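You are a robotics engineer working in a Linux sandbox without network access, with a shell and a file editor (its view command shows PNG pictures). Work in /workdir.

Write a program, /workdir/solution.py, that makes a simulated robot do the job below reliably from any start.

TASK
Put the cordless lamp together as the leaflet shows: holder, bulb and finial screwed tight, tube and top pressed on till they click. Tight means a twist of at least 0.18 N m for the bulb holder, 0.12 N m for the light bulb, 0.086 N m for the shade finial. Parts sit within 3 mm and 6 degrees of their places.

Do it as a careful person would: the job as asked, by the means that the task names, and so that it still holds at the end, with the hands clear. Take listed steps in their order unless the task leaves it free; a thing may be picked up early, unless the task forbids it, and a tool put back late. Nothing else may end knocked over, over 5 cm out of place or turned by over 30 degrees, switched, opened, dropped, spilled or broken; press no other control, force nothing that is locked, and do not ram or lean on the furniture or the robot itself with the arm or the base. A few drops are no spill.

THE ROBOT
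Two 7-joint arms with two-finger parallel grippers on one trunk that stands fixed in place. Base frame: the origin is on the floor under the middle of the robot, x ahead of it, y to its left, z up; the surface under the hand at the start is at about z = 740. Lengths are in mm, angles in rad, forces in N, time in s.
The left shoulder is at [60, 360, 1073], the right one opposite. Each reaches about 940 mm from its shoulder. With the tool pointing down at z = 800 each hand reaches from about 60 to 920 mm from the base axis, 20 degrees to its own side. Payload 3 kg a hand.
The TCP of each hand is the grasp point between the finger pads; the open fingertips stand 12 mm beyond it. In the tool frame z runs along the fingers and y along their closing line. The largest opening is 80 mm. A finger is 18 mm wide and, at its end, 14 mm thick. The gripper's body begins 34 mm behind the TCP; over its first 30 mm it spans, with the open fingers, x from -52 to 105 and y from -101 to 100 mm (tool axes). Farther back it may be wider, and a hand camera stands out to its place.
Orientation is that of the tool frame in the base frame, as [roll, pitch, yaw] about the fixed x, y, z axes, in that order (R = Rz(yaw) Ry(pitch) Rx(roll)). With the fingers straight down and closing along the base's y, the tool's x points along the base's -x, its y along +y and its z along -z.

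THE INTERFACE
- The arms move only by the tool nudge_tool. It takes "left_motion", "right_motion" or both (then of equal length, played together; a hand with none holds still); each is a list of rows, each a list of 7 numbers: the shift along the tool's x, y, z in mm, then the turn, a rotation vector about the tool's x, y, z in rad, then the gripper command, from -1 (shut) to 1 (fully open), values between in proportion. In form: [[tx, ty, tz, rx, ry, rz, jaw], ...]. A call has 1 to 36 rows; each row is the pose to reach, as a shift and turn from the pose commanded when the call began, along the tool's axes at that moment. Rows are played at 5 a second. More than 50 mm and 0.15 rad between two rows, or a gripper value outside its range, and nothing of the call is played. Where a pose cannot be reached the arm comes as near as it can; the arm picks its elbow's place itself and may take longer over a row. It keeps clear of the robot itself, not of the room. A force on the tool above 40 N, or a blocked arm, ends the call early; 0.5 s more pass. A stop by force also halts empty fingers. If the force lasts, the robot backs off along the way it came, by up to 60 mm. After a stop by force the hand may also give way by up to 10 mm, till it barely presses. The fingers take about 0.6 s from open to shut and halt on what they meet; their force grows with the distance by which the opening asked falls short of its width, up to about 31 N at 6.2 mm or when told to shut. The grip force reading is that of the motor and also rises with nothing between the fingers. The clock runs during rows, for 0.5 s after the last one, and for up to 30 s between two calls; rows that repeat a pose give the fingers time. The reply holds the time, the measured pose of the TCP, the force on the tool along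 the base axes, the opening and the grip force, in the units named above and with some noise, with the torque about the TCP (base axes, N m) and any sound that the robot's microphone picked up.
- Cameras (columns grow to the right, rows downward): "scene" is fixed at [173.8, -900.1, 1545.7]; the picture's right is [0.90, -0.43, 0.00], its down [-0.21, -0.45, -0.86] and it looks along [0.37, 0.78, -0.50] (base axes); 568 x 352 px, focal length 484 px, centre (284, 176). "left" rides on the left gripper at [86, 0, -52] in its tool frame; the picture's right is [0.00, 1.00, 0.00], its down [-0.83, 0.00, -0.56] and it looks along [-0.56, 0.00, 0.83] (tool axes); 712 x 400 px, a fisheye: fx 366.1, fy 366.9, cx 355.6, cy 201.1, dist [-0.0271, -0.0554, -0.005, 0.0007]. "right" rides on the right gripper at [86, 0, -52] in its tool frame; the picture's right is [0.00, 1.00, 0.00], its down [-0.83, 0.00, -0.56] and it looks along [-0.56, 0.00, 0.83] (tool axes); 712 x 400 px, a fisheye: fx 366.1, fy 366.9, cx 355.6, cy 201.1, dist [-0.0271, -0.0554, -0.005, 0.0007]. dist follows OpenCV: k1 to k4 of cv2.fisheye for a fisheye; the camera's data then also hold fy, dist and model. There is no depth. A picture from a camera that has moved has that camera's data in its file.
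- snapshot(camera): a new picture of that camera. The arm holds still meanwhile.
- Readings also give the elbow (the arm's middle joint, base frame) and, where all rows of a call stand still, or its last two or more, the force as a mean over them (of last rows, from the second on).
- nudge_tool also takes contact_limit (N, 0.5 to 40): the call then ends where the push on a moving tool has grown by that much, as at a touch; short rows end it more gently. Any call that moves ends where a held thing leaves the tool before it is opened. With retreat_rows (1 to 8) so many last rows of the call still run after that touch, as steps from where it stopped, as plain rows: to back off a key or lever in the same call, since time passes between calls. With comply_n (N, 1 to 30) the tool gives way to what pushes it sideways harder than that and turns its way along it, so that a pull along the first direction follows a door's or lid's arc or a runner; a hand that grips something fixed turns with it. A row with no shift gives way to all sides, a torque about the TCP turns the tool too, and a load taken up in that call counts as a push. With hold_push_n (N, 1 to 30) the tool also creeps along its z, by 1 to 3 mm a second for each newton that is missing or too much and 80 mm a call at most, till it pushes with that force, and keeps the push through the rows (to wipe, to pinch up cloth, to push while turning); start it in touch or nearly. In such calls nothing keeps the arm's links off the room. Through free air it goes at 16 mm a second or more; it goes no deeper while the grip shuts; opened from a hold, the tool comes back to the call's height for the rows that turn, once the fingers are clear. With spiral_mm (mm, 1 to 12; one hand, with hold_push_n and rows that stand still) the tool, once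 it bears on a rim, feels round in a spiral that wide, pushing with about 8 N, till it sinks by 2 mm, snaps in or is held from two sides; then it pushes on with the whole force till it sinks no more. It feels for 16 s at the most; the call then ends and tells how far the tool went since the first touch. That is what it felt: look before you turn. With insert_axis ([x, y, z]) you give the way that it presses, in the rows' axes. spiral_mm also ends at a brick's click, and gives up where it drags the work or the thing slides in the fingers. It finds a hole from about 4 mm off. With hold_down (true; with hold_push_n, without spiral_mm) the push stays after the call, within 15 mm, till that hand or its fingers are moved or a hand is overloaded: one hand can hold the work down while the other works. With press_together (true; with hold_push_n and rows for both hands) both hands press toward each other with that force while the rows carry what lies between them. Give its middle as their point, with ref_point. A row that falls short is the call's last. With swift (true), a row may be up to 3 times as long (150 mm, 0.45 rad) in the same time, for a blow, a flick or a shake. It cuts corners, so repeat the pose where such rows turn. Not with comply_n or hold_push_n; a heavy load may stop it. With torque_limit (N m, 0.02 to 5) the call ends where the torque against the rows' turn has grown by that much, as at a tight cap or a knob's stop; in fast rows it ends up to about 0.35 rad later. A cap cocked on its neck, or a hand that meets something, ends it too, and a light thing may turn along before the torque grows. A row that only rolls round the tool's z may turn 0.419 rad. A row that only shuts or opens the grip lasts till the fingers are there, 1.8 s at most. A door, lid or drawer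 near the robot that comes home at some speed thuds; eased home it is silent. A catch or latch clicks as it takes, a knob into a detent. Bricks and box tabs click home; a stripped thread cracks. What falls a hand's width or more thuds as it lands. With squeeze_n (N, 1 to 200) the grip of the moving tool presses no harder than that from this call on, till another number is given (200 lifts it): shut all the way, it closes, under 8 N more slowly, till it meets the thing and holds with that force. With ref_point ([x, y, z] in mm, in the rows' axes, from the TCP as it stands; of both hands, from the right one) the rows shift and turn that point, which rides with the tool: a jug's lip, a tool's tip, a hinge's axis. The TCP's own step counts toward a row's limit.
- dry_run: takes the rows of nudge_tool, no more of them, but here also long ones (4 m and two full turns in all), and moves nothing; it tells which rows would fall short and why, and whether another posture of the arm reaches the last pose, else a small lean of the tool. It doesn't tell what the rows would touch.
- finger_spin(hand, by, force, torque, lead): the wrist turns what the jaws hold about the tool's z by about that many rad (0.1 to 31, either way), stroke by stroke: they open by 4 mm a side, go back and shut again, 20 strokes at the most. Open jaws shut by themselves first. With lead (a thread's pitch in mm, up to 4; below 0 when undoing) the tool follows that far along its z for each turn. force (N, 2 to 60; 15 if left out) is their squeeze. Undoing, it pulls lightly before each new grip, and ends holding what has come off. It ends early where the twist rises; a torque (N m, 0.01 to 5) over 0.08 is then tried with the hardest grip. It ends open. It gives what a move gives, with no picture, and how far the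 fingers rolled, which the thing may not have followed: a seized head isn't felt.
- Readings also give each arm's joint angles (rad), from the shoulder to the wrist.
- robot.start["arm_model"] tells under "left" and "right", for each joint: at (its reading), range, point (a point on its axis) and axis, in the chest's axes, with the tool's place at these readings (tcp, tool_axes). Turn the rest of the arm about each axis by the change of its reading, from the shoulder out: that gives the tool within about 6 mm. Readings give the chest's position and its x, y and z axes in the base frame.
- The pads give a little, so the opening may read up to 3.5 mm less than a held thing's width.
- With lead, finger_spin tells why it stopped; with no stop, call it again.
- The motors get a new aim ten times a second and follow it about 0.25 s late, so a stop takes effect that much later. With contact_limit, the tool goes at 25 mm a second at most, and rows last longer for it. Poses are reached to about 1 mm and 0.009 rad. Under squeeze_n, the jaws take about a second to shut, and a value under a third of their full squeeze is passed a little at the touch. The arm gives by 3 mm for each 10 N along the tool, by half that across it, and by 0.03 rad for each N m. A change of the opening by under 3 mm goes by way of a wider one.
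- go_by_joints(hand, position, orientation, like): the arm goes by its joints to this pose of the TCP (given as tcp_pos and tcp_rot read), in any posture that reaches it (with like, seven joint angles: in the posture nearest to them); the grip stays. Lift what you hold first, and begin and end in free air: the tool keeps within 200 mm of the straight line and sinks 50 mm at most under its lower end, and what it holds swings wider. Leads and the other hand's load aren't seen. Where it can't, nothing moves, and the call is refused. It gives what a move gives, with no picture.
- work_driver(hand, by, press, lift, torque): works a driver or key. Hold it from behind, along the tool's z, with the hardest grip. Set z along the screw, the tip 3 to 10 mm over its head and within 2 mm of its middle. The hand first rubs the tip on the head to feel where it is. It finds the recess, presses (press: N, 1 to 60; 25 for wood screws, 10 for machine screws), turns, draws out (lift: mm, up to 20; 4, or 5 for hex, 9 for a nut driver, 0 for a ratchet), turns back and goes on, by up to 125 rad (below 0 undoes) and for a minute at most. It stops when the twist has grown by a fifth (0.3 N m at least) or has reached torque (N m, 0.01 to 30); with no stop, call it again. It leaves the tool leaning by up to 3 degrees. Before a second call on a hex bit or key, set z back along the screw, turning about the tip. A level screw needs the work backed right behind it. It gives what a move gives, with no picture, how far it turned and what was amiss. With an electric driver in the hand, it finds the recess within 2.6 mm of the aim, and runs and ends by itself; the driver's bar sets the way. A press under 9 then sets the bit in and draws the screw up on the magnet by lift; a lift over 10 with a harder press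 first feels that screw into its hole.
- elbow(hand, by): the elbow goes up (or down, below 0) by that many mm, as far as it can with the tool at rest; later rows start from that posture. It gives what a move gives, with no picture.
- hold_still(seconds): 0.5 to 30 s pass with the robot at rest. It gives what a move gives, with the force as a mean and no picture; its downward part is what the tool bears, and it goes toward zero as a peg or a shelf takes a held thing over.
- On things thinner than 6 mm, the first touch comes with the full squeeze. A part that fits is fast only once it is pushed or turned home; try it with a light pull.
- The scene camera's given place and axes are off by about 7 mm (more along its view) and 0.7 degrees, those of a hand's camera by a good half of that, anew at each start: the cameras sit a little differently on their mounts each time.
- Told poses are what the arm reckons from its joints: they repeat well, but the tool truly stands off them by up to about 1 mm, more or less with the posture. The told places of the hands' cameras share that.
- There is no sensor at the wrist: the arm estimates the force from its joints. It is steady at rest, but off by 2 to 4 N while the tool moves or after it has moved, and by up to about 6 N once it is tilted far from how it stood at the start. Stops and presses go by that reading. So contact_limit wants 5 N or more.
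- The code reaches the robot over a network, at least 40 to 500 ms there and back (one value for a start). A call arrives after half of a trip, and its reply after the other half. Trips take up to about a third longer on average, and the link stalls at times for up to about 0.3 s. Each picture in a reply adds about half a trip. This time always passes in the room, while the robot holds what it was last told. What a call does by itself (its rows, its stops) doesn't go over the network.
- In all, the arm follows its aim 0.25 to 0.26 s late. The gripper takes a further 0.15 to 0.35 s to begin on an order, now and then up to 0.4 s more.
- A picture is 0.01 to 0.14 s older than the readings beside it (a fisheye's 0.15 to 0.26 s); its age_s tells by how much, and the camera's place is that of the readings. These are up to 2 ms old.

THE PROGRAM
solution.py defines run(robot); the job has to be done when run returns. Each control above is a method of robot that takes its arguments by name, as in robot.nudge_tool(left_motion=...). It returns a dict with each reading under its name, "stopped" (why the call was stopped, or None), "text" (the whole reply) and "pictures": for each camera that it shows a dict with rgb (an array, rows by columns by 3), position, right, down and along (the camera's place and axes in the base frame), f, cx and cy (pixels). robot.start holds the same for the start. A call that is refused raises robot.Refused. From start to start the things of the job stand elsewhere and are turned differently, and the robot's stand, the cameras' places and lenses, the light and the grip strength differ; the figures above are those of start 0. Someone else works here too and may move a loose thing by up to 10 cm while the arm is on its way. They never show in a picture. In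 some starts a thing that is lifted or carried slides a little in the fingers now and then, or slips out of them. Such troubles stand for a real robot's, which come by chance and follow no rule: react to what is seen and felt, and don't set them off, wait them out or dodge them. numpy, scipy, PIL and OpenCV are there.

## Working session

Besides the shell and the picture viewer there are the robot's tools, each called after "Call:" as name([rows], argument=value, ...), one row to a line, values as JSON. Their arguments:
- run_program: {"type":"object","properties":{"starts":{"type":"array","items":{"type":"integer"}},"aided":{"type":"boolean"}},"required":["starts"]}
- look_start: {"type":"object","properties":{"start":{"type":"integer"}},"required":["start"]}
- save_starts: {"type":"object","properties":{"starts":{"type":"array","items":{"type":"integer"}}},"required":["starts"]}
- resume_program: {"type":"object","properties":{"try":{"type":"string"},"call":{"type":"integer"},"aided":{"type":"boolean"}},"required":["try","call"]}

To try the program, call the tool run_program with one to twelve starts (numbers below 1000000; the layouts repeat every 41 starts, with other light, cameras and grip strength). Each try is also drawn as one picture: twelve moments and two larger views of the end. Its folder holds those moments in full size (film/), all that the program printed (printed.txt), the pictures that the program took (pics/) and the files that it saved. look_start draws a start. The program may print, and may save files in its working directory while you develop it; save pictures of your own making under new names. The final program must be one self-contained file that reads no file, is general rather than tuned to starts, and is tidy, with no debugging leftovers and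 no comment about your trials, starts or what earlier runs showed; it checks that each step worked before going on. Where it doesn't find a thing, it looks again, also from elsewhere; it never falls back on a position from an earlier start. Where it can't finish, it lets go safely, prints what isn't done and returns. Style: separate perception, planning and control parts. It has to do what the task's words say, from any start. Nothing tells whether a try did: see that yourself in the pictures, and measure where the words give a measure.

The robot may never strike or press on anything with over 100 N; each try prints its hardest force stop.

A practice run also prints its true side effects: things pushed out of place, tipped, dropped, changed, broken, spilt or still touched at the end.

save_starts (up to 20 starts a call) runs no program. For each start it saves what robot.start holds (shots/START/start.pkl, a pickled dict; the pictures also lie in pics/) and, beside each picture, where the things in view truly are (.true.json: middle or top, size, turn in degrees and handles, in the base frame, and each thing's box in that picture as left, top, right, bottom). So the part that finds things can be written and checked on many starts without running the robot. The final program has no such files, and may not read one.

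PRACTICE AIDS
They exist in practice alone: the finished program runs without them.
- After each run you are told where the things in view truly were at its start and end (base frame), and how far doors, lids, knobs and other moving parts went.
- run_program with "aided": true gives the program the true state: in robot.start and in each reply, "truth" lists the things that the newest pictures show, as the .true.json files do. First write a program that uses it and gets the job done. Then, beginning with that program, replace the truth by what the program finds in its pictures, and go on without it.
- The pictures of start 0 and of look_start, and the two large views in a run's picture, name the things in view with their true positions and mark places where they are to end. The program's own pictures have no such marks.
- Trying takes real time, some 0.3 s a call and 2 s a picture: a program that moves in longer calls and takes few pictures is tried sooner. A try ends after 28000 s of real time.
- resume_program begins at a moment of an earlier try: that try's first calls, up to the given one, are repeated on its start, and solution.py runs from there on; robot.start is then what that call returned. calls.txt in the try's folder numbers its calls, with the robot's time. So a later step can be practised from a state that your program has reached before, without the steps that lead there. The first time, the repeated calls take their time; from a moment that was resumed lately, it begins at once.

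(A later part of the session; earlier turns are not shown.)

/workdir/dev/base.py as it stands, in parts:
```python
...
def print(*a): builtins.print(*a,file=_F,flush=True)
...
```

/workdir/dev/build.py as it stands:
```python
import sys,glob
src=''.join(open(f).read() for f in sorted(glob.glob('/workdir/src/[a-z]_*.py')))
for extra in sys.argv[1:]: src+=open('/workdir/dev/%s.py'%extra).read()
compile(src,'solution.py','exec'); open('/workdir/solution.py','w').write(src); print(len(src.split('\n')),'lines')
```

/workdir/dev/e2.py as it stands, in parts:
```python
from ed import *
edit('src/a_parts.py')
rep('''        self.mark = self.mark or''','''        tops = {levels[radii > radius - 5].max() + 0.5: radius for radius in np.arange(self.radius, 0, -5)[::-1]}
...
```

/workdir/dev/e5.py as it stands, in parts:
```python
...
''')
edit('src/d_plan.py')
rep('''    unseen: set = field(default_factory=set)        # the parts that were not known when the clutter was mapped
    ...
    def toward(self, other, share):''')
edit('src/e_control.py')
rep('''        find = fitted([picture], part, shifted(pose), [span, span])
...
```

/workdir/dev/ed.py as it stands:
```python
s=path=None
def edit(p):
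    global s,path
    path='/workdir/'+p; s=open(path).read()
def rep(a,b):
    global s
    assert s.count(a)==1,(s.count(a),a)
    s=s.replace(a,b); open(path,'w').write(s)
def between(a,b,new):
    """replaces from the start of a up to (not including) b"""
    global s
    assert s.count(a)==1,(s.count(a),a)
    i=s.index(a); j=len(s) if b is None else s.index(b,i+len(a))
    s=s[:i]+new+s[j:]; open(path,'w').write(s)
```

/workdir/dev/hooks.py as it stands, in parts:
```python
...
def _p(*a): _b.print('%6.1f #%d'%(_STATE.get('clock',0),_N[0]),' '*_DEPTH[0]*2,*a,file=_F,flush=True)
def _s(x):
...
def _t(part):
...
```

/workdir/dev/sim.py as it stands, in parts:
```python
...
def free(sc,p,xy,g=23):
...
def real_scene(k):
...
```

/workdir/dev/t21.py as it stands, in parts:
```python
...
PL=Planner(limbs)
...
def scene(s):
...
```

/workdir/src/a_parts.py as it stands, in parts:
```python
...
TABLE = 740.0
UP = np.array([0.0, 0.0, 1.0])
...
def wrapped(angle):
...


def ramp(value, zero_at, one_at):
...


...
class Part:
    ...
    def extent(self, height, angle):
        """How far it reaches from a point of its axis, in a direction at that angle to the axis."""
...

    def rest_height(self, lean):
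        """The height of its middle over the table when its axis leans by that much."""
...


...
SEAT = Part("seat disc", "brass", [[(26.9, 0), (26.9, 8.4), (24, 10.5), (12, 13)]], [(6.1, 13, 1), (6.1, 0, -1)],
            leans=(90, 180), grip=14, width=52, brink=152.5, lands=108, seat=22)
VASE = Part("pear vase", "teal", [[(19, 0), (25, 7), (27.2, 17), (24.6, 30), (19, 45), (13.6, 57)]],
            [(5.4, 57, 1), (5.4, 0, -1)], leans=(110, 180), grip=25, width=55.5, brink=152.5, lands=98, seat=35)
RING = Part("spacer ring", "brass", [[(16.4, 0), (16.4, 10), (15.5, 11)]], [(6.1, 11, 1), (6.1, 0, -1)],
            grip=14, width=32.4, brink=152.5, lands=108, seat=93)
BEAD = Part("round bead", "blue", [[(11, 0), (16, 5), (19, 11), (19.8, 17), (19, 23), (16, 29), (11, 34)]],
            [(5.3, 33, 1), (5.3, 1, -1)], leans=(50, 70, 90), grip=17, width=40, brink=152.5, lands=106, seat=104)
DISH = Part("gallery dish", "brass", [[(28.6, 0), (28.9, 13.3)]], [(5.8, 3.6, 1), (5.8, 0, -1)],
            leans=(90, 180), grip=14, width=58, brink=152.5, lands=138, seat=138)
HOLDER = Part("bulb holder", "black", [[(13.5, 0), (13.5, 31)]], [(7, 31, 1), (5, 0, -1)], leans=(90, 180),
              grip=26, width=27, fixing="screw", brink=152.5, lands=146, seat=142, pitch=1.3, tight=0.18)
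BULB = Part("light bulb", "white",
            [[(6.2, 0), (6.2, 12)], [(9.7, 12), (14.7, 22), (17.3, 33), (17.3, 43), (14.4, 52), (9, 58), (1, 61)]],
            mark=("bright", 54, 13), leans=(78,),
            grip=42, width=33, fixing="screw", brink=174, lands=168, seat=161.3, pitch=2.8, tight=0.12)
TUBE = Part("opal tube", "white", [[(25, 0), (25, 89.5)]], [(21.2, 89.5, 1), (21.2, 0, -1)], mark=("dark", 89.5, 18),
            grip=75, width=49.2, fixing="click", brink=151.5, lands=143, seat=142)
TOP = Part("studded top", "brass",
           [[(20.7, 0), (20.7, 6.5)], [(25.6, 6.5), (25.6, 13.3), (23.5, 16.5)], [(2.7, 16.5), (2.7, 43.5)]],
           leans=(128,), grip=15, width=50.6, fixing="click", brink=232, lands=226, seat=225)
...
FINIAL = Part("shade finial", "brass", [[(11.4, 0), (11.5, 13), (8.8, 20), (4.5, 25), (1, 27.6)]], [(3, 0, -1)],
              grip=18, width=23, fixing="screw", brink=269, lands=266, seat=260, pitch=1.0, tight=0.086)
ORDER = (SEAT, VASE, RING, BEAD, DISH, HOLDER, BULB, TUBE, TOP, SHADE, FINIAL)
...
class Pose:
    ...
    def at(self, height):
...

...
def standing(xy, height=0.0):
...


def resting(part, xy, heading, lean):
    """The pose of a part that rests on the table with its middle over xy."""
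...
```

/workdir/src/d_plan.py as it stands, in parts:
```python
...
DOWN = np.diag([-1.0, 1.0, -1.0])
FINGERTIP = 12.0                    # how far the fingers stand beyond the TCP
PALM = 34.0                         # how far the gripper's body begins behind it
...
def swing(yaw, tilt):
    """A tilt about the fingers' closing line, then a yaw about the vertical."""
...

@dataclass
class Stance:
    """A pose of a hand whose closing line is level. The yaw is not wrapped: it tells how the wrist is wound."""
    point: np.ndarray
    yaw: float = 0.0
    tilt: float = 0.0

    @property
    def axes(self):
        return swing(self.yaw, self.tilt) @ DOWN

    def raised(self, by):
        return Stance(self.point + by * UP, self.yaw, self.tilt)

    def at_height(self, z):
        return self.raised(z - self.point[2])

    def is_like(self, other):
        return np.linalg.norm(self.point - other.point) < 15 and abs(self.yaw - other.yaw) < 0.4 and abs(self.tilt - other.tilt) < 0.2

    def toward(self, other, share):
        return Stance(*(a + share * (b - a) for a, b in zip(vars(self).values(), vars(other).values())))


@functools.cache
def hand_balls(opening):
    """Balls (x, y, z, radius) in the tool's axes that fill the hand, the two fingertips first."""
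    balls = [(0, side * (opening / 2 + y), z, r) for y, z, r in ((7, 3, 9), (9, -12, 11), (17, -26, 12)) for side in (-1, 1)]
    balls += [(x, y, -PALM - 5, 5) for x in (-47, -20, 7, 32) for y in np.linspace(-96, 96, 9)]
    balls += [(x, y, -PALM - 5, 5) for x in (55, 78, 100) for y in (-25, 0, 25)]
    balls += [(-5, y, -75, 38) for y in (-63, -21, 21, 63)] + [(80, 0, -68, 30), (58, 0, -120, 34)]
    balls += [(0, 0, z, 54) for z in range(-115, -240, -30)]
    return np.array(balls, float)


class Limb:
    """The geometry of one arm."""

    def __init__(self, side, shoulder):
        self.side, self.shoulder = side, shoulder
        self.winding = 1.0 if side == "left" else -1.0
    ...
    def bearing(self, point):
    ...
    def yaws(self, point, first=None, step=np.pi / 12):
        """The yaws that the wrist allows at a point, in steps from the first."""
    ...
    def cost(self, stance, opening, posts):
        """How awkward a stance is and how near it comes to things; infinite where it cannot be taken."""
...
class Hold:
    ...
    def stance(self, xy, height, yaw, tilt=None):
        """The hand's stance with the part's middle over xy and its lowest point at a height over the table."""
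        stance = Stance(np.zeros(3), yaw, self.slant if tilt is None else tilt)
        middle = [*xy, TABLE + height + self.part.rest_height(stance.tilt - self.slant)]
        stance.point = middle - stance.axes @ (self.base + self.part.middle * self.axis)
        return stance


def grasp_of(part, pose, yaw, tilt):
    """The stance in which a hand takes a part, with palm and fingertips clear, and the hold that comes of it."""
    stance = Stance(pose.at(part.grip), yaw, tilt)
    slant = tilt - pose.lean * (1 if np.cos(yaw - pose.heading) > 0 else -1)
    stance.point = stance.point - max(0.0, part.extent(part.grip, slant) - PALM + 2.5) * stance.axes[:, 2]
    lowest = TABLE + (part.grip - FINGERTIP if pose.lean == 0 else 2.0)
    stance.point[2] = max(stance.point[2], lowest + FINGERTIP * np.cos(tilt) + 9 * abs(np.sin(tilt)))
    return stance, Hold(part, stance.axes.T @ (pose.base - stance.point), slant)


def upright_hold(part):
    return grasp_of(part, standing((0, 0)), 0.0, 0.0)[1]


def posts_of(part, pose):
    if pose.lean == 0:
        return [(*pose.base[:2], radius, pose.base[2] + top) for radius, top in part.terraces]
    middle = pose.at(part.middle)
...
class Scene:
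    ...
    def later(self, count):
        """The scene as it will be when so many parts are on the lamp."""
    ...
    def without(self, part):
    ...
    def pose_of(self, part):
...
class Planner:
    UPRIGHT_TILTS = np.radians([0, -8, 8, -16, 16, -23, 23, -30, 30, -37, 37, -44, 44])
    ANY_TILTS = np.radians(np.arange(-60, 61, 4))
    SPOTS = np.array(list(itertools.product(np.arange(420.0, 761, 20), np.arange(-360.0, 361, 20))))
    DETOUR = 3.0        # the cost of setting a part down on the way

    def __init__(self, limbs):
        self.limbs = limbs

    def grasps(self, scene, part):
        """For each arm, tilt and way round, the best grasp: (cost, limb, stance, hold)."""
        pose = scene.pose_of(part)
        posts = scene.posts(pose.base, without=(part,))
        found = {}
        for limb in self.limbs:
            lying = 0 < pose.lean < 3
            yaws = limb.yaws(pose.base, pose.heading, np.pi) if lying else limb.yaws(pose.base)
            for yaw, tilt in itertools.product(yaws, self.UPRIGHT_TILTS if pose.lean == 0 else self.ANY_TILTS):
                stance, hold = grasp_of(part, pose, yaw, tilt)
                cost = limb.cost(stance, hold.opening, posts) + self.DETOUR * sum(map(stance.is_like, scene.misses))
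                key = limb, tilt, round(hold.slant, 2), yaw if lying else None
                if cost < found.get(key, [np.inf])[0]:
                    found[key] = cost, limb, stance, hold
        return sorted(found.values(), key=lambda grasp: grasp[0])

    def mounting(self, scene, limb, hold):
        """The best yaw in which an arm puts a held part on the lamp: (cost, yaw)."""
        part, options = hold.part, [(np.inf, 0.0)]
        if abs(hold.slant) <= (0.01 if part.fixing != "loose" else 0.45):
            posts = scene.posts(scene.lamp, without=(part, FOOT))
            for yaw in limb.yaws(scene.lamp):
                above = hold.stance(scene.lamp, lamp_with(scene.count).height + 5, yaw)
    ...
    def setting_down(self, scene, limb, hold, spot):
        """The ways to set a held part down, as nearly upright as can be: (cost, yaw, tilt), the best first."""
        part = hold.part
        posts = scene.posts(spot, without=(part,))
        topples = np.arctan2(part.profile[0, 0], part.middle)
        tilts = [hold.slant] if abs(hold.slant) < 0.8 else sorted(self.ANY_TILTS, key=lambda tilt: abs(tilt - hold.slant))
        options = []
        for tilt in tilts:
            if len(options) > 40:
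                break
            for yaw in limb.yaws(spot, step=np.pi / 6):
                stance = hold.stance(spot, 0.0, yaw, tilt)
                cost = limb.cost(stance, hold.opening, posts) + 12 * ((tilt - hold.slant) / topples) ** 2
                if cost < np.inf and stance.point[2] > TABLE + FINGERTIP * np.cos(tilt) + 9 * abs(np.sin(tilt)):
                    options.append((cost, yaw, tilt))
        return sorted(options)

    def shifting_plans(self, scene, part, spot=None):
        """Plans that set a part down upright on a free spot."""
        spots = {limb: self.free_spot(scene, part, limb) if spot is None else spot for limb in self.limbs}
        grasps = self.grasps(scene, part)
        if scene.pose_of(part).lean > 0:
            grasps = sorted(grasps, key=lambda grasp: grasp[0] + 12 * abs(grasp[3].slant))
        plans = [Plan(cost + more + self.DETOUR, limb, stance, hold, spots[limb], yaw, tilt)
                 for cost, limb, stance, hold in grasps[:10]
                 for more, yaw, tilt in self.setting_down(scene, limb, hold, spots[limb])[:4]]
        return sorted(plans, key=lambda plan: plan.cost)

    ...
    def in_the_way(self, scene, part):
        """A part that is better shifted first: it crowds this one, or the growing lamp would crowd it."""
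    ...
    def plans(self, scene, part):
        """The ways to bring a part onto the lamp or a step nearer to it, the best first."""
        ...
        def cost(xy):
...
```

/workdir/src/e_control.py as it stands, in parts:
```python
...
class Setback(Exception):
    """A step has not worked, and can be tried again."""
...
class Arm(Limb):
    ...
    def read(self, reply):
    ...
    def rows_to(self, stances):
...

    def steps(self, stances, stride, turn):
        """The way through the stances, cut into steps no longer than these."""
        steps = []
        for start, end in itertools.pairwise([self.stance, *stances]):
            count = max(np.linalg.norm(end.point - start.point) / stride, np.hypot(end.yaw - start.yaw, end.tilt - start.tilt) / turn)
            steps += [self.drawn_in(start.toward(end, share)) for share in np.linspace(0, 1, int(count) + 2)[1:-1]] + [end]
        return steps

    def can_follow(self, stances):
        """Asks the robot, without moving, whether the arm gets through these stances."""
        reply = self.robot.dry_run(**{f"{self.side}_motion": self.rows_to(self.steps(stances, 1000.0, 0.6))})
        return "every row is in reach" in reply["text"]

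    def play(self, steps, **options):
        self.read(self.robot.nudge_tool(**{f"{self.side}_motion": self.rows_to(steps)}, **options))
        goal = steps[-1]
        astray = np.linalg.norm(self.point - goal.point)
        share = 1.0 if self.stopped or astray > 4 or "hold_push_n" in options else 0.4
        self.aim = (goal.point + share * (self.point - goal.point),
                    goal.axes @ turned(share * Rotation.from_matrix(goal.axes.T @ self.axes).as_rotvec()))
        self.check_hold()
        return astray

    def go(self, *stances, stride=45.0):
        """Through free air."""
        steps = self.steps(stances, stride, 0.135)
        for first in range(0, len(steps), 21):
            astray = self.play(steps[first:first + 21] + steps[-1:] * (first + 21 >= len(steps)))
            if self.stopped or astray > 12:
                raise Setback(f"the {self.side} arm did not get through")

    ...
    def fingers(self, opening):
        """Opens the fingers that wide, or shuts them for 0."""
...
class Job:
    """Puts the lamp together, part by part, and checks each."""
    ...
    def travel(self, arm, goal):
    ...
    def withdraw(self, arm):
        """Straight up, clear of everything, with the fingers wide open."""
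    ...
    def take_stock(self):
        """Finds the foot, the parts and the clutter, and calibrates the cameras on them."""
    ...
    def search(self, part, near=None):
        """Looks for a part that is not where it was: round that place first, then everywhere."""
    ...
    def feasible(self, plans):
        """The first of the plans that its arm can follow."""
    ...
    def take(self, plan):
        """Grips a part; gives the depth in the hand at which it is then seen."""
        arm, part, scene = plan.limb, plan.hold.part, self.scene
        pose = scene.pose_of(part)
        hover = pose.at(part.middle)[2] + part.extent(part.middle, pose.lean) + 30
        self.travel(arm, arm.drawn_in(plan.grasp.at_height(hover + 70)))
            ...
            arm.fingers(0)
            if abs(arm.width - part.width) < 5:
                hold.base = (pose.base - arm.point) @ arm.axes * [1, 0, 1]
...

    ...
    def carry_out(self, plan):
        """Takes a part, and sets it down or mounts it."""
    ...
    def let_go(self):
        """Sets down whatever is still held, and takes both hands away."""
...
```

View /workdir/runs/020_start14/film.png

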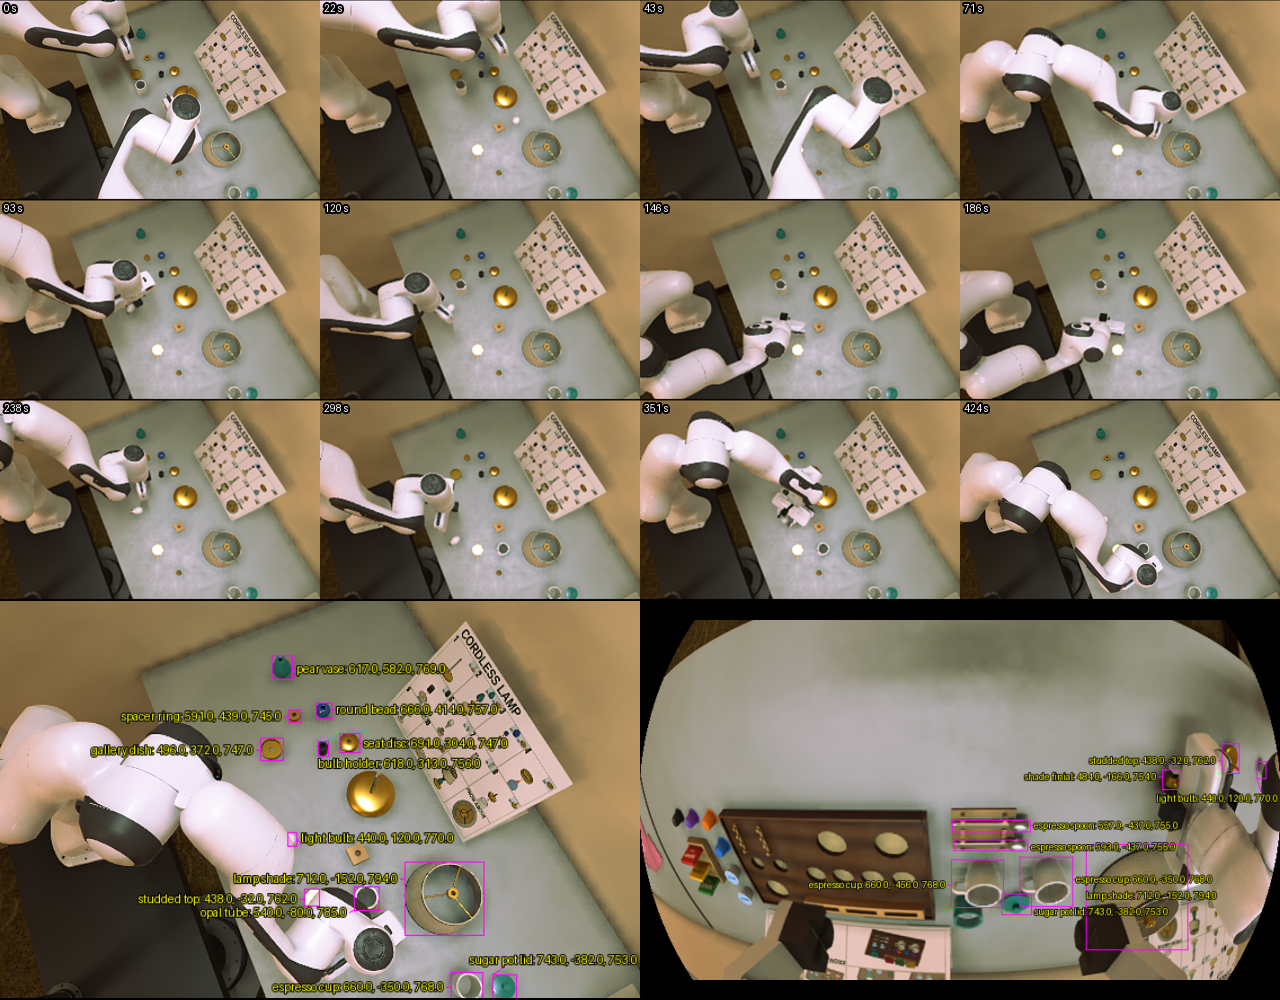

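```bash
cd /workdir; cp -r src src_020; cd dev; cat > e6.py <<'E'
from ed import *
edit('src/e_control.py')
between('''    def steps(self, stances, stride, turn):''','''    def can_follow(''','''    def steps(self, stances, stride, turn):
        """The way through the stances, kept within reach and cut into steps of about that size."""
        *rough, end = divided([self.stance, *stances], stride, turn)
        return divided([self.stance, *map(self.drawn_in, rough), end], 1.08 * stride, 1.08 * turn)

''')
rep('''        self.read(self.robot.nudge_tool(**{f"{self.side}_motion": self.rows_to(steps)}, **options))
''','''        try:
            self.read(self.robot.nudge_tool(**{f"{self.side}_motion": self.rows_to(steps)}, **options))
        except self.robot.Refused as refusal:
            raise Setback(refusal) from refusal
''')
rep('''        steps = self.steps(stances, stride, 0.135)
        for first in range(0, len(steps), 21):
            astray = self.play(steps[first:first + 21] + steps[-1:] * (first + 21 >= len(steps)))
            if self.stopped or astray > 12:
''','''        while stances:
            steps = self.steps(stances, stride, 0.135)
            steps, stances = steps[:21], steps[21:]
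            astray = self.play(steps if stances else steps + steps[-1:])
            if self.stopped or astray > 12:
''')
edit('src/d_plan.py')
rep('''@functools.cache
def hand_balls(''','''def divided(stances, stride, turn):
    """The way on from the first stance through the others, in steps that shift and turn no farther than this."""
    steps = []
    for start, end in itertools.pairwise(stances):
        count = max(np.linalg.norm(end.point - start.point) / stride,
                    np.hypot(end.yaw - start.yaw, end.tilt - start.tilt) / turn)
        steps += [start.toward(end, share) for share in np.linspace(0, 1, int(count) + 2)[1:]]
    return steps


@functools.cache
def hand_balls(''')
rep('''        stance.point = middle - stance.axes @ (self.base + self.part.middle * self.axis)
        return stance
''','''        stance.point = middle - stance.axes @ (self.base + self.part.middle * self.axis)
        return stance

    def releases(self):
        """The tilts at which the hand clears the table as the part rests on it, the most upright first."""
        balls = hand_balls(self.opening)[2:]
        for tilt in np.linspace(self.slant, 0.0, int(abs(self.slant) / 0.06) + 1):
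            stance = self.stance((0, 0), 0.0, 0.0, tilt)
            lowest = min(np.min(balls[:, :3] @ stance.axes[2] - balls[:, 3]) - 2, -fingertip_depth(tilt))
            if abs(tilt) < 1.4 and stance.point[2] + lowest > TABLE:
                yield float(tilt)

    def toppling(self, tilt):
        """The cost of letting go at a tilt at which the part is not quite upright."""
        lean, topples = abs(tilt - self.slant), np.arctan2(self.part.profile[0, 0], self.part.middle)
        return 25 * min(lean / topples, 1.0) ** 2 + 15 * lean


def fingertip_depth(tilt):
    return FINGERTIP * np.cos(tilt) + 9 * abs(np.sin(tilt))
''')
rep('''    slant = tilt - pose.lean * (1 if np.cos(yaw - pose.heading) > 0 else -1)
''','''    slant = tilt if pose.lean == 0 else wrapped(tilt - np.copysign(pose.lean, np.cos(yaw - pose.heading)))
''')
rep("lowest + FINGERTIP * np.cos(tilt) + 9 * abs(np.sin(tilt)))\n    return stance, Hold","lowest + fingertip_depth(tilt))\n    return stance, Hold")
rep("ANY_TILTS = np.radians(np.arange(-60, 61, 4))","ANY_TILTS = np.radians(np.arange(-44, 61, 4))")
rep('''                    found[key] = cost, limb, stance, hold
        return sorted(found.values(), key=lambda grasp: grasp[0])
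''','''                    found[key] = cost, limb, stance, hold
        return sorted(found.values(), key=lambda grasp: grasp[0] + self.righting(grasp[3]) * (pose.lean > 0))

    @staticmethod
    def righting(hold):
        """The least that it will cost to set a fallen part down from this hold."""
        tilt = next(hold.releases(), 0.0)
        return hold.toppling(tilt) + 3 * tilt ** 2
''')
between('''        part = hold.part
        posts = scene.posts(spot, without=(part,))''','''    def shifting_plans(''','''        posts, options = scene.posts(spot, without=(hold.part,)), []
        for tilt in hold.releases():
            if hold.toppling(tilt) < min(options, default=[np.inf])[0]:
                options += [(limb.cost(hold.stance(spot, 0.0, yaw, tilt), hold.opening, posts) + hold.toppling(tilt), yaw, tilt)
                            for yaw in limb.yaws(spot, step=np.pi / 6)]
        return sorted(option for option in options if option[0] < np.inf)

''')
rep('''        grasps = self.grasps(scene, part)
        if scene.pose_of(part).lean > 0:
            grasps = sorted(grasps, key=lambda grasp: grasp[0] + 12 * abs(grasp[3].slant))
''','')
rep("in grasps[:10]","in self.grasps(scene, part)[:10]")
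E
python3 e6.py; grep -n "crowding" ../src/d_plan.py
cat > t31.py <<'E'
from sim import *
rs=np.random.RandomState(int(sys.argv[1]))
LE={BULB:(76,95),TUBE:(90,),HOLDER:(90,180),FINIAL:(90,),VASE:(46,105),BEAD:(90,),TOP:(128,),SEAT:(180,),DISH:(180,),RING:(90,)}
for part,leans in LE.items():
  for lean in leans:
    res=[];t0=time.time()
    for k in range(int(sys.argv[2])):
        sc=real_scene(rs.randint(20)).later(ORDER.index(part))
        while True:
            xy=sc.loose[part].base[:2]+rs.randn(2)*45
            if free(sc,part,xy,25): break
        sc.loose[part]=resting(part,xy,rs.uniform(-3.14,3.14),np.radians(lean))
        o=PL.in_the_way(sc,part)
        if o: sc=sc.without(o)
        pl=PL.plans(sc,part)
        if not pl: res.append('NONE');continue
        p=pl[0]; res.append('%s%d>%d r%d c%d'%('*' if o else '',np.degrees(p.grasp.tilt),np.degrees(p.tilt),np.degrees(abs(p.tilt-p.hold.slant)),p.cost))
    print(part.name,lean,'topples %d'%np.degrees(np.arctan2(part.profile[0,0],part.middle)),'%.1fs'%((time.time()-t0)/len(res)),' | '.join(res),flush=True)
E
python3 t31.py 0 10
```

```text
149:        crowding = np.sum((np.maximum(14 - gaps, 0) / 7) ** 2) + 0.5 * ramp(gaps.min(), 35, 10)
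151:        return crowding + posture + 1.5 * ramp(stretch, 670, LONGEST_STRETCH) ** 2 + 4 * ramp(bend, 0.35, -0.35) ** 2
370:    def crowding(self, scene, part):
376:        best = self.crowding(scene, part), None
380:                    cost = self.crowding(scene.without(other), part) + self.DETOUR
382:                        best = min(best, (cost + self.crowding(scene, other), other), key=lambda option: option[0])
light bulb 76 topples 10 0.7s NONE | 36>-40 r0 c11 | -4>72 r0 c15 | 40>-36 r0 c9 | 40>-36 r0 c9 | *4>-36 r36 c40 | 16>49 r42 c46 | 40>-36 r0 c9 | -24>52 r0 c9 | 0>72 r3 c21
light bulb 95 topples 10 0.9s -20>71 r3 c21 | 0>73 r21 c45 | 20>-35 r39 c42 | *-4>73 r17 c48 | -24>71 r0 c17 | 4>67 r31 c46 | -24>71 r0 c14 | *-24>71 r0 c16 | *-24>71 r0 c14 | NONE
opal tube 90 topples 29 0.6s -12>77 r0 c14 | -12>77 r0 c14 | 20>49 r60 c53 | 44>-45 r0 c11 | -12>77 r0 c14 | NONE | 20>78 r31 c58 | *-16>73 r0 c14 | -24>65 r0 c13 | 44>-45 r0 c11
bulb holder 90 topples 41 1.0s 48>-31 r10 c13 | *-24>59 r6 c14 | 48>-31 r10 c13 | NONE | *-8>60 r21 c28 | -24>59 r6 c13 | -24>59 r6 c13 | -24>59 r6 c13 | -20>59 r10 c18 | 48>-31 r10 c13
bulb holder 180 topples 41 1.4s -24>48 r107 c61 | -24>48 r107 c62 | -24>48 r107 c61 | 48>-24 r107 c62 | 48>-24 r107 c62 | -24>48 r107 c62 | -24>48 r107 c62 | 48>-24 r107 c62 | -24>48 r107 c62 | -24>48 r107 c62
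shade finial 90 topples 47 0.3s NONE | -24>52 r13 c15 | 20>-28 r41 c40 | -24>52 r13 c17 | 48>-27 r13 c16 | -24>52 r13 c19 | -24>-24 r89 c59 | 48>-27 r13 c15 | -20>52 r17 c26 | NONE
pear vase 46 topples 37 1.6s 8>54 r0 c9 | -16>30 r0 c6 | *20>-26 r0 c8 | 28>-18 r0 c5 | 16>-30 r0 c6 | 24>-22 r0 c6 | *-16>30 r0 c5 | -16>30 r0 c5 | -20>26 r0 c6 | -12>34 r0 c9
pear vase 105 topples 37 1.4s -8>62 r34 c43 | -28>59 r17 c22 | -28>59 r17 c22 | -28>59 r17 c22 | *-16>-31 r89 c56 | -28>59 r17 c22 | -28>59 r17 c21 | 56>-31 r17 c21 | *-28>59 r17 c23 | -28>59 r17 c22
round bead 90 topples 32 1.1s 24>-27 r38 c42 | 48>-24 r17 c20 | -28>48 r13 c20 | -20>49 r21 c29 | -24>48 r17 c26 | 20>-28 r41 c45 | -4>51 r34 c44 | -28>48 r13 c17 | 24>-27 r38 c43 | -28>48 r13 c18
studded top 128 topples 65 0.7s 24>-31 r72 c51 | -28>55 r44 c40 | 16>-31 r80 c53 | -24>55 r48 c40 | -20>55 r52 c42 | 24>-31 r72 c52 | 16>56 r87 c62 | -12>56 r59 c51 | -28>55 r44 c34 | -28>55 r44 c34
seat disc 180 topples 77 2.1s *-24>58 r97 c64 | -24>58 r97 c61 | -24>58 r97 c61 | 48>-31 r100 c61 | -24>58 r97 c61 | *-24>58 r97 c61 | -24>58 r97 c60 | -24>58 r97 c61 | 48>-31 r100 c61 | 48>-31 r100 c61
gallery dish 180 topples 76 1.4s -24>58 r97 c61 | 48>-31 r100 c61 | -24>58 r97 c61 | 48>-31 r100 c61 | -24>58 r97 c61 | -24>58 r97 c61 | 48>-31 r100 c60 | 48>-31 r100 c61 | *48>-31 r100 c61 | -24>58 r97 c60
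spacer ring 90 topples 71 1.3s -24>48 r17 c15 | 48>-24 r17 c15 | -24>48 r17 c15 | 28>-27 r34 c25 | -24>48 r17 c16 | 12>52 r49 c36 | 16>-28 r45 c29 | -24>48 r17 c16 | -12>-24 r77 c54 | 40>-24 r24 c20
```

```bash
cd /workdir/dev; cat > e7.py <<'E'
from ed import *
edit('src/d_plan.py')
between('''    def toppling(self, tilt):''','''def fingertip_depth''','''    def toppling(self, tilt):
        """The cost of letting go at a tilt at which the part is not upright; if it cannot stand, it had best lie."""
        lean, topples = abs(tilt - self.slant), np.arctan2(self.part.profile[0, 0], self.part.middle)
        lying = [30 + 15 * abs(lean - rest) for rest in np.radians(self.part.leans) if rest < 3]
        return min([40 * min(lean / topples, 1.0) ** 2 + 15 * lean, *lying])


''')
rep('''        tilt = next(hold.releases(), 0.0)
        return hold.toppling(tilt) + 3 * tilt ** 2
''','''        return min((hold.toppling(tilt) + 3 * tilt ** 2 for tilt in hold.releases()), default=np.inf)
''')
rep('''    stance.point = stance.point - max(0.0, part.extent(part.grip, slant) - PALM + 2.5) * stance.axes[:, 2]
''','''    back = max(part.extent(part.grip, slant) - PALM + 2.5, 4.0 if pose.lean > 0 else 0.0)
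    stance.point = stance.point - back * stance.axes[:, 2]
''')
edit('src/a_parts.py')
rep("leans=(110, 180)","leans=(46, 105, 180)")
rep("leans=(78,)","leans=(76, 95)")
E
python3 e7.py
cat > t32.py <<'E'
from sim import *
rs=np.random.RandomState(int(sys.argv[1]))
LE={BULB:(76,95),TUBE:(90,),HOLDER:(90,),FINIAL:(90,),VASE:(46,105),BEAD:(90,),TOP:(128,)}
for part,leans in LE.items():
  for lean in leans:
    res=[];t0=time.time()
    for k in range(int(sys.argv[2])):
        sc=real_scene(rs.randint(20)).later(ORDER.index(part))
        while True:
            xy=sc.loose[part].base[:2]+rs.randn(2)*45
            if free(sc,part,xy,25): break
        h=rs.uniform(-3.14,3.14)
        sc.loose[part]=resting(part,xy,h,np.radians(lean)); txt=''
        for _ in range(5):
            o=PL.in_the_way(sc,part)
            pl=(o and PL.shifting_plans(sc,o)) or PL.plans(sc,part)
            if not pl:
                l=min(limbs,key=lambda l:np.linalg.norm(l.shoulder[:2]-xy))
                txt+='NONE d%d h%d lamp%d near%s'%(np.linalg.norm(l.shoulder[:2]-xy),np.degrees(wrapped(h-l.bearing(xy))),np.linalg.norm(xy-sc.lamp),sorted((int(np.linalg.norm(q.base[:2]-xy)),p.name.split()[-1]) for p,q in sc.loose.items() if p is not part)[:2]); break
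            p=pl[0]
            if p.hold.part is not part: sc.loose[p.hold.part]=standing(p.spot); txt+='*'; continue
            r=p.tilt-p.hold.slant; txt+='%d>%d r%d c%d;'%(np.degrees(p.grasp.tilt),np.degrees(p.tilt),np.degrees(abs(r)),p.cost)
            if abs(r)<np.arctan2(part.profile[0,0],part.middle): break
            sc.loose[part]=resting(part,p.spot,p.yaw+(0 if r>0 else np.pi),np.radians(min(part.leans,key=lambda l:abs(l-np.degrees(abs(r))))))
        res.append(txt)
    print(part.name,lean,'topples %d'%np.degrees(np.arctan2(part.profile[0,0],part.middle)),'%.1fs'%((time.time()-t0)/len(res)),' | '.join(res),flush=True)
E
python3 t32.py 0 12
```

```text
light bulb 76 topples 10 1.0s NONE d800 h56 lamp152 near[(74, 'tube'), (278, 'finial')] | 36>-40 r0 c11; | -4>72 r0 c14; | 40>-36 r0 c9; | -28>48 r0 c9; | *0>0 r76 c33;-16>60 r0 c12; | 20>0 r96 c34;-28>67 r0 c12; | 40>-36 r0 c9; | -24>52 r0 c9; | -4>72 r0 c16; | -16>60 r0 c10; | -8>68 r0 c14;
light bulb 95 topples 10 1.9s 0>0 r95 c33;-28>67 r0 c13; | *-4>14 r76 c38;-8>68 r0 c11; | -28>67 r0 c15; | 0>0 r95 c34;-28>67 r0 c13; | -20>75 r0 c14; | *-20>75 r0 c15; | *-28>67 r0 c12; | NONE d647 h143 lamp219 near[(119, 'tube'), (142, 'shade')] | 4>3 r95 c33;-20>75 r0 c22; | *0>0 r95 c35;-20>75 r0 c17; | *-28>63 r3 c27; | 0>0 r95 c34;0>0 r95 c34;-20>75 r0 c17;
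opal tube 90 topples 29 1.0s 16>-63 r10 c20; | 56>-34 r0 c14; | -12>77 r0 c14; | NONE d579 h-108 lamp113 near[(114, 'finial'), (195, 'top')] | 44>-45 r0 c11; | -24>65 r0 c21; | -16>73 r0 c13; | -32>58 r0 c13; | -16>-14 r91 c36;44>-45 r0 c11; | 20>-63 r6 c18; | *20>17 r92 c36;-32>58 r0 c11; | -28>-27 r90 c37;28>-58 r3 c12;
bulb holder 90 topples 41 1.2s NONE d801 h83 lamp347 near[(190, 'tube'), (500, 'top')] | 0>0 r90 c33;-24>59 r6 c15; | 0>0 r90 c33;48>-31 r10 c14; | -24>59 r6 c15; | -24>59 r6 c13; | 16>14 r91 c36;-24>59 r6 c15; | -24>59 r6 c13; | -24>59 r6 c13; | -24>59 r6 c13; | -24>59 r6 c13; | NONE d876 h165 lamp453 near[(579, 'finial'), (675, 'shade')] | -24>59 r6 c14;
shade finial 90 topples 47 0.4s 0>0 r90 c33;-24>52 r13 c19; | -24>52 r13 c18; | 48>-27 r13 c17; | -24>52 r13 c21; | -24>-24 r89 c39;48>-27 r13 c17; | 48>-27 r13 c17; | -20>52 r17 c28; | NONE d720 h36 lamp128 near[] | -24>52 r13 c17; | -24>52 r13 c18; | 48>-27 r13 c16; | NONE d756 h47 lamp162 near[]
pear vase 46 topples 37 1.8s 20>-26 r0 c6; | 16>-30 r0 c9; | -20>26 r0 c5; | 16>-30 r0 c8; | -20>26 r0 c6; | *-12>34 r0 c7; | *28>-18 r0 c6; | -16>30 r0 c5; | -4>42 r0 c9; | -24>22 r0 c7; | 24>-22 r0 c5; | 24>-22 r0 c6;
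pear vase 105 topples 37 2.3s *-16>-13 r107 c36;-32>59 r13 c21; | -32>59 r13 c22; | -32>59 r13 c21; | -32>59 r13 c22; | *-32>59 r13 c24; | -32>59 r13 c22; | -32>59 r13 c21; | 20>20 r104 c39;-20>63 r21 c32; | 0>0 r105 c33;-32>59 r13 c22; | 56>-31 r17 c24; | *-4>-3 r105 c34;0>0 r105 c33;-32>55 r17 c31; | NONE d808 h88 lamp189 near[(84, 'tube'), (107, 'dish')]
round bead 90 topples 32 2.6s 0>0 r90 c33;48>-27 r13 c24; | -28>51 r10 c17; | 52>-27 r10 c16; | -28>51 r10 c16; | NONE d624 h-105 lamp112 near[(123, 'bulb'), (158, 'top')] | 0>0 r90 c34;-28>51 r10 c17; | NONE d835 h108 lamp188 near[(125, 'finial'), (209, 'shade')] | 4>3 r90 c34;-28>51 r10 c18; | ***** | 0>0 r90 c33;-28>51 r10 c18; | -28>51 r10 c18; | -28>51 r10 c18;
studded top 128 topples 65 4.4s 0>0 r128 c33;0>0 r128 c33;0>0 r128 c33;0>0 r128 c33;0>0 r128 c33; | 0>0 r128 c33;0>0 r128 c33;0>0 r128 c33;0>0 r128 c33;0>0 r128 c33; | 4>3 r128 c34;4>3 r128 c33;4>3 r128 c33;4>3 r128 c33;4>3 r128 c33; | *12>0 r116 c46;0>0 r128 c33;0>0 r128 c33;0>0 r128 c33; | 0>0 r127 c33;0>0 r127 c33;0>0 r127 c33;0>0 r127 c33;0>0 r127 c33; | 20>20 r127 c40;0>0 r127 c33;0>0 r127 c33;0>0 r127 c33;0>0 r127 c33; | 4>3 r128 c33;0>0 r127 c33;0>0 r127 c33;0>0 r127 c33;0>0 r127 c33; | 0>0 r128 c33;0>0 r128 c33;0>0 r128 c33;0>0 r128 c33;0>0 r128 c33; | -28>58 r41 c41; | 0>0 r128 c33;0>0 r128 c33;0>0 r128 c33;0>0 r128 c33;0>0 r128 c33; | 0>0 r128 c33;0>0 r128 c33;0>0 r128 c33;0>0 r128 c33;0>0 r128 c33; | 0>0 r127 c33;0>0 r127 c33;0>0 r127 c33;0>0 r127 c33;0>0 r127 c33;
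```

```bash
cd /workdir/dev; cat > e8.py <<'E'
from ed import *
edit('src/d_plan.py')
between('''@dataclass
class Hold:''','''def upright_hold(''','''@dataclass
class Hold:
    """A part in a hand: its underside in the tool's axes, and the hand's tilt at which it is upright."""
    part: Part
    base: np.ndarray
    slant: float
    opening: float              # of the fingers before and after
    kept_tilt: float = None     # a lying part that is gripped askew can only be carried as it lay

    @property
    def axis(self):
        return DOWN @ swing(0.0, -self.slant) @ UP

    def stance(self, xy, height, yaw, tilt=None):
        """The hand's stance with the part's middle over xy and its lowest point at a height over the table."""
        stance = Stance(np.zeros(3), yaw, self.slant if tilt is None else tilt)
        middle = [*xy, TABLE + height + self.part.rest_height(stance.tilt - self.slant)]
        stance.point = middle - stance.axes @ (self.base + self.part.middle * self.axis)
        return stance

    def releases(self):
        """The tilts at which the hand clears the table as the part rests on it, the most upright first."""
        balls = hand_balls(self.opening)[2:]
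        tilts = np.linspace(self.slant, 0.0, int(abs(self.slant) / 0.06) + 1)
        for tilt in tilts[abs(tilts) < 1.4] if self.kept_tilt is None else [self.kept_tilt]:
            stance = self.stance((0, 0), 0.0, 0.0, tilt)
            depth = max(np.max(balls[:, 3] - balls[:, :3] @ stance.axes[2]) + 2, fingertip_depth(tilt))
            if stance.point[2] - depth > TABLE:
                yield float(tilt)

    def toppling(self, tilt):
        """The cost of letting go at a tilt at which the part is not upright; if it cannot stand, it had best lie."""
        lean, topples = abs(tilt - self.slant), np.arctan2(self.part.profile[0, 0], self.part.middle)
        lying = [45 + 15 * abs(lean - rest) for rest in np.radians(self.part.leans) if rest < 3]
        return min([60 * ramp(lean, 0.3 * topples, 0.9 * topples) ** 2 + 15 * lean, *lying])


def fingertip_depth(tilt):
    return FINGERTIP * np.cos(tilt) + 9 * abs(np.sin(tilt))


def grasp_of(part, pose, yaw, tilt):
    """The stance in which a hand takes a part, with palm and fingertips clear, and the hold that comes of it."""
    grip, width, kept_tilt = part.grip, part.width, None
    turn = wrapped(2 * (yaw - pose.heading)) / 2
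    if pose.lies and abs(turn) > 0.2:
        grip, kept_tilt = part.middle, tilt
        width = max(width, min(width / np.cos(turn) + 18 * abs(np.tan(turn)), np.hypot(width, part.height)))
        pose = resting(part, pose.at(grip)[:2], pose.heading + turn, pose.lean)
    slant = tilt if pose.lean == 0 else wrapped(tilt - np.copysign(pose.lean, np.cos(yaw - pose.heading)))
    stance = Stance(pose.at(grip), yaw, tilt)
    stance.point -= max(part.extent(grip, slant) - PALM + 2.5, 4.0 * pose.lies) * stance.axes[:, 2]
    lowest = TABLE + (grip - FINGERTIP if pose.lean == 0 else 2.0)
    stance.point[2] = max(stance.point[2], lowest + fingertip_depth(tilt))
    opening = min(80.0, round(width) + 24.0) if width < 74 else 0.0
    return stance, Hold(part, stance.axes.T @ (pose.base - stance.point), slant, opening, kept_tilt)


''')
between('''        pose = scene.pose_of(part)
        posts = scene.posts(pose.base, without=(part,))
        found = {}''','''    @staticmethod''','''        pose = scene.pose_of(part)
        posts = scene.posts(pose.base, without=(part,))
        found = {}
        for limb in self.limbs:
            yaws = limb.yaws(pose.base, pose.heading if pose.lies else None)
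            for yaw, tilt in itertools.product(yaws, self.UPRIGHT_TILTS if pose.lean == 0 else self.ANY_TILTS):
                stance, hold = grasp_of(part, pose, yaw, tilt)
                cost = limb.cost(stance, hold.opening, posts) if hold.opening else np.inf
                cost += self.DETOUR * (sum(map(stance.is_like, scene.misses)) + 2 * (hold.kept_tilt is not None))
                key = limb, tilt, round(hold.slant, 2), hold.kept_tilt
                if cost < found.get(key, [np.inf])[0]:
                    found[key] = cost, limb, stance, hold
        return sorted(found.values(), key=lambda grasp: grasp[0] + (self.righting(grasp[3]) if pose.lean else 0.0))

''')
edit('src/a_parts.py')
rep('''    @property
    def heading(self):''','''    @property
    def lies(self):
        """Whether it is on its side: neither upright nor upside down."""
        return 0 < self.lean < 3

    @property
    def heading(self):''')
edit('src/e_control.py')
rep("            if abs(arm.width - part.width) < 5:","            if -5 < arm.width - part.width < (hold.opening - part.width - 3 if pose.lies else 5):")
E
python3 e8.py; sed -i "s/txt+='%d>%d r%d c%d;'%(/txt+=('ASKEW' if p.hold.kept_tilt is not None else '')+'%d>%d r%d c%d;'%(/; s/txt+='\*'; continue/txt+='*'+p.hold.part.name[-4:]; continue/" t32.py; python3 t32.py 0 12
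```

```text
light bulb 76 topples 10 2.0s *tubeASKEW-20>-20 r76 c57;-28>48 r0 c9; | 36>-40 r0 c11; | -4>72 r0 c14; | 40>-36 r0 c9; | -28>48 r0 c9; | *tube0>0 r76 c48;-16>60 r0 c12; | 20>0 r96 c49;-28>67 r0 c12; | 40>-36 r0 c9; | -24>52 r0 c9; | 0>72 r3 c16; | -16>60 r0 c10; | -8>68 r0 c14;
light bulb 95 topples 10 4.0s 0>0 r95 c48;-28>67 r0 c13; | *tube-4>14 r76 c53;-8>68 r0 c11; | -28>63 r3 c14; | 0>0 r95 c49;-28>67 r0 c13; | -20>75 r0 c14; | *tube-20>75 r0 c15; | *hade-28>67 r0 c12; | *hade*tube4>3 r95 c49;-20>75 r0 c16; | 4>3 r95 c48;-16>75 r3 c18; | *hade0>0 r95 c50;-16>75 r3 c17; | *hade-28>63 r3 c23; | 0>0 r95 c49;0>0 r95 c49;-16>75 r3 c17;
opal tube 90 topples 29 1.7s 16>-63 r10 c15; | 56>-34 r0 c14; | -12>77 r0 c14; | ASKEW0>0 r90 c54;-32>58 r0 c12; | 44>-45 r0 c11; | 16>-63 r10 c20; | -16>73 r0 c13; | -32>58 r0 c13; | -16>-14 r91 c51;44>-45 r0 c11; | 16>-63 r10 c15; | *hade20>17 r92 c51;-32>58 r0 c11; | -28>-27 r90 c52;28>-58 r3 c12;
bulb holder 90 topples 41 1.6s ASKEW-8>-8 r90 c55;-24>59 r6 c14; | 0>0 r90 c48;-24>59 r6 c14; | 28>-34 r27 c42; | -24>59 r6 c14; | -24>59 r6 c12; | 16>14 r91 c51;-20>59 r10 c14; | -24>59 r6 c12; | 48>-31 r10 c12; | -24>59 r6 c12; | -24>59 r6 c12; | NONE d876 h165 lamp453 near[(579, 'finial'), (675, 'shade')] | -24>59 r6 c12;
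shade finial 90 topples 47 0.9s 0>0 r90 c48;-24>52 r13 c16; | -24>52 r13 c14; | 48>-27 r13 c13; | -24>52 r13 c17; | -24>-24 r89 c54;48>-27 r13 c13; | 48>-27 r13 c13; | -20>52 r17 c23; | NONE d720 h36 lamp128 near[] | -24>52 r13 c13; | -24>52 r13 c14; | 48>-27 r13 c13; | NONE d756 h47 lamp162 near[]
pear vase 46 topples 37 1.9s 20>-26 r0 c6; | 16>-30 r0 c9; | -20>26 r0 c5; | 16>-30 r0 c8; | -20>26 r0 c6; | *tube-12>34 r0 c7; | *nial28>-18 r0 c6; | -16>30 r0 c5; | 8>-31 r6 c8; | -24>22 r0 c7; | 24>-22 r0 c5; | 24>-22 r0 c6;
pear vase 105 topples 37 2.5s *tube-16>-13 r107 c51;-32>59 r13 c16; | -32>59 r13 c17; | -32>59 r13 c17; | -32>59 r13 c17; | *nial-32>59 r13 c20; | -32>59 r13 c18; | -32>59 r13 c17; | 20>20 r104 c54;-20>63 r21 c31; | 48>-32 r24 c39; | 56>-31 r17 c20; | *tube-4>-3 r105 c49;0>0 r105 c48;-32>55 r17 c27; | *tubeASKEW-20>-20 r105 c58;-32>59 r13 c16;
round bead 90 topples 32 3.2s 0>0 r90 c48;48>-27 r13 c19; | -28>51 r10 c13; | 52>-27 r10 c12; | -28>51 r10 c12; | ASKEW0>0 r90 c54;-28>51 r10 c12; | 0>0 r90 c49;-28>51 r10 c13; | ASKEW-16>-16 r89 c57;-28>51 r10 c12; | 4>3 r90 c49;-28>51 r10 c14; | *hadeASKEW0>0 r90 c54;48>-27 r13 c19; | 0>0 r90 c48;-28>51 r10 c14; | -28>51 r10 c14; | -28>51 r10 c15;
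studded top 128 topples 65 2.1s -28>58 r41 c40; | 0>0 r128 c48;-28>58 r41 c44; | -28>58 r41 c41; | ASKEW0>0 r128 c55;-28>58 r41 c41; | -28>58 r41 c47; | 20>20 r127 c55;-28>58 r41 c40; | 4>3 r128 c48;0>0 r127 c48;0>0 r127 c48;0>0 r127 c48;0>0 r127 c48; | -28>58 r41 c41; | -28>58 r41 c43; | -28>58 r41 c40; | 0>0 r128 c48;-28>58 r41 c41; | -28>58 r41 c41;
```

```bash
cd /workdir/dev; cat > e9.py <<'E'
from ed import *
edit('src/d_plan.py')
rep("ramp(lean, 0.3 * topples, 0.9 * topples) ** 2","ramp(lean, 0.7 * topples - 0.07, topples) ** 2")
E
python3 e9.py
cat > exp_fall.py <<'E'

def _topple(job,part,tilt,height):
    sc=job.scene
    plan=job.feasible(job.planner.shifting_plans(sc,part)); arm=plan.limb
    job.take(plan); hold=arm.hold
    spot=plan.spot.copy(); posts=sc.posts(spot,without=(part,))
    st=min((hold.stance(spot,height,y,t) for y in arm.yaws(spot) for t in (tilt,-tilt)),key=lambda s:arm.cost(s,80.0,posts)+3*_RS.rand())
    job.travel(arm,st); arm.fingers(80); robot=arm.robot; robot.hold_still(seconds=1.5)
    job.withdraw(arm); _p('DROPPED',part.name,'at',spot)
    job.search(part,spot)
    _p('LIES',part.name,_s(sc.loose.get(part)),_t(part))
def _right(job,part):
    sc=job.scene
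    for k in range(6):
        if part not in sc.loose: job.search(part); continue
        if sc.loose[part].lean==0: break
        try:
            other=job.planner.in_the_way(sc,part)
            plan=other and job.feasible(job.planner.shifting_plans(sc,other))
            plan=plan or job.feasible(job.planner.plans(sc,part))
            if not plan: _p('NOPLAN'); break
            job.carry_out(plan)
        except Setback as e: _p('SETBACK',e)
    if part in sc.loose: job.search(part,sc.loose[part].at(part.middle)[:2])
    _p('RIGHTED',part.name,k,_s(sc.loose.get(part)),_t(part))
def _run(robot):
    global _RS
    _RS=np.random.RandomState(int(robot.start['left_tcp_pos'][0]))
    job=Job(robot); job.take_stock()
    for part,tilt in _FALL[int(__import__('os').getcwd().split('start')[-1])%len(_FALL)]:
        try:
            _topple(job,part,np.radians(tilt),_RS.uniform(35,60)); _right(job,part)
        except (Setback,Stuck) as e: _p('FAILED',e); job.let_go()
_FALL=[((BULB,30),(TUBE,50),(FINIAL,65),(RING,70),(SEAT,70)),((HOLDER,55),(VASE,60),(TOP,70),(BEAD,55),(DISH,70))]
E
cd ..; python3 dev/build.py hooks exp_fall
```

```text
1806 lines
```

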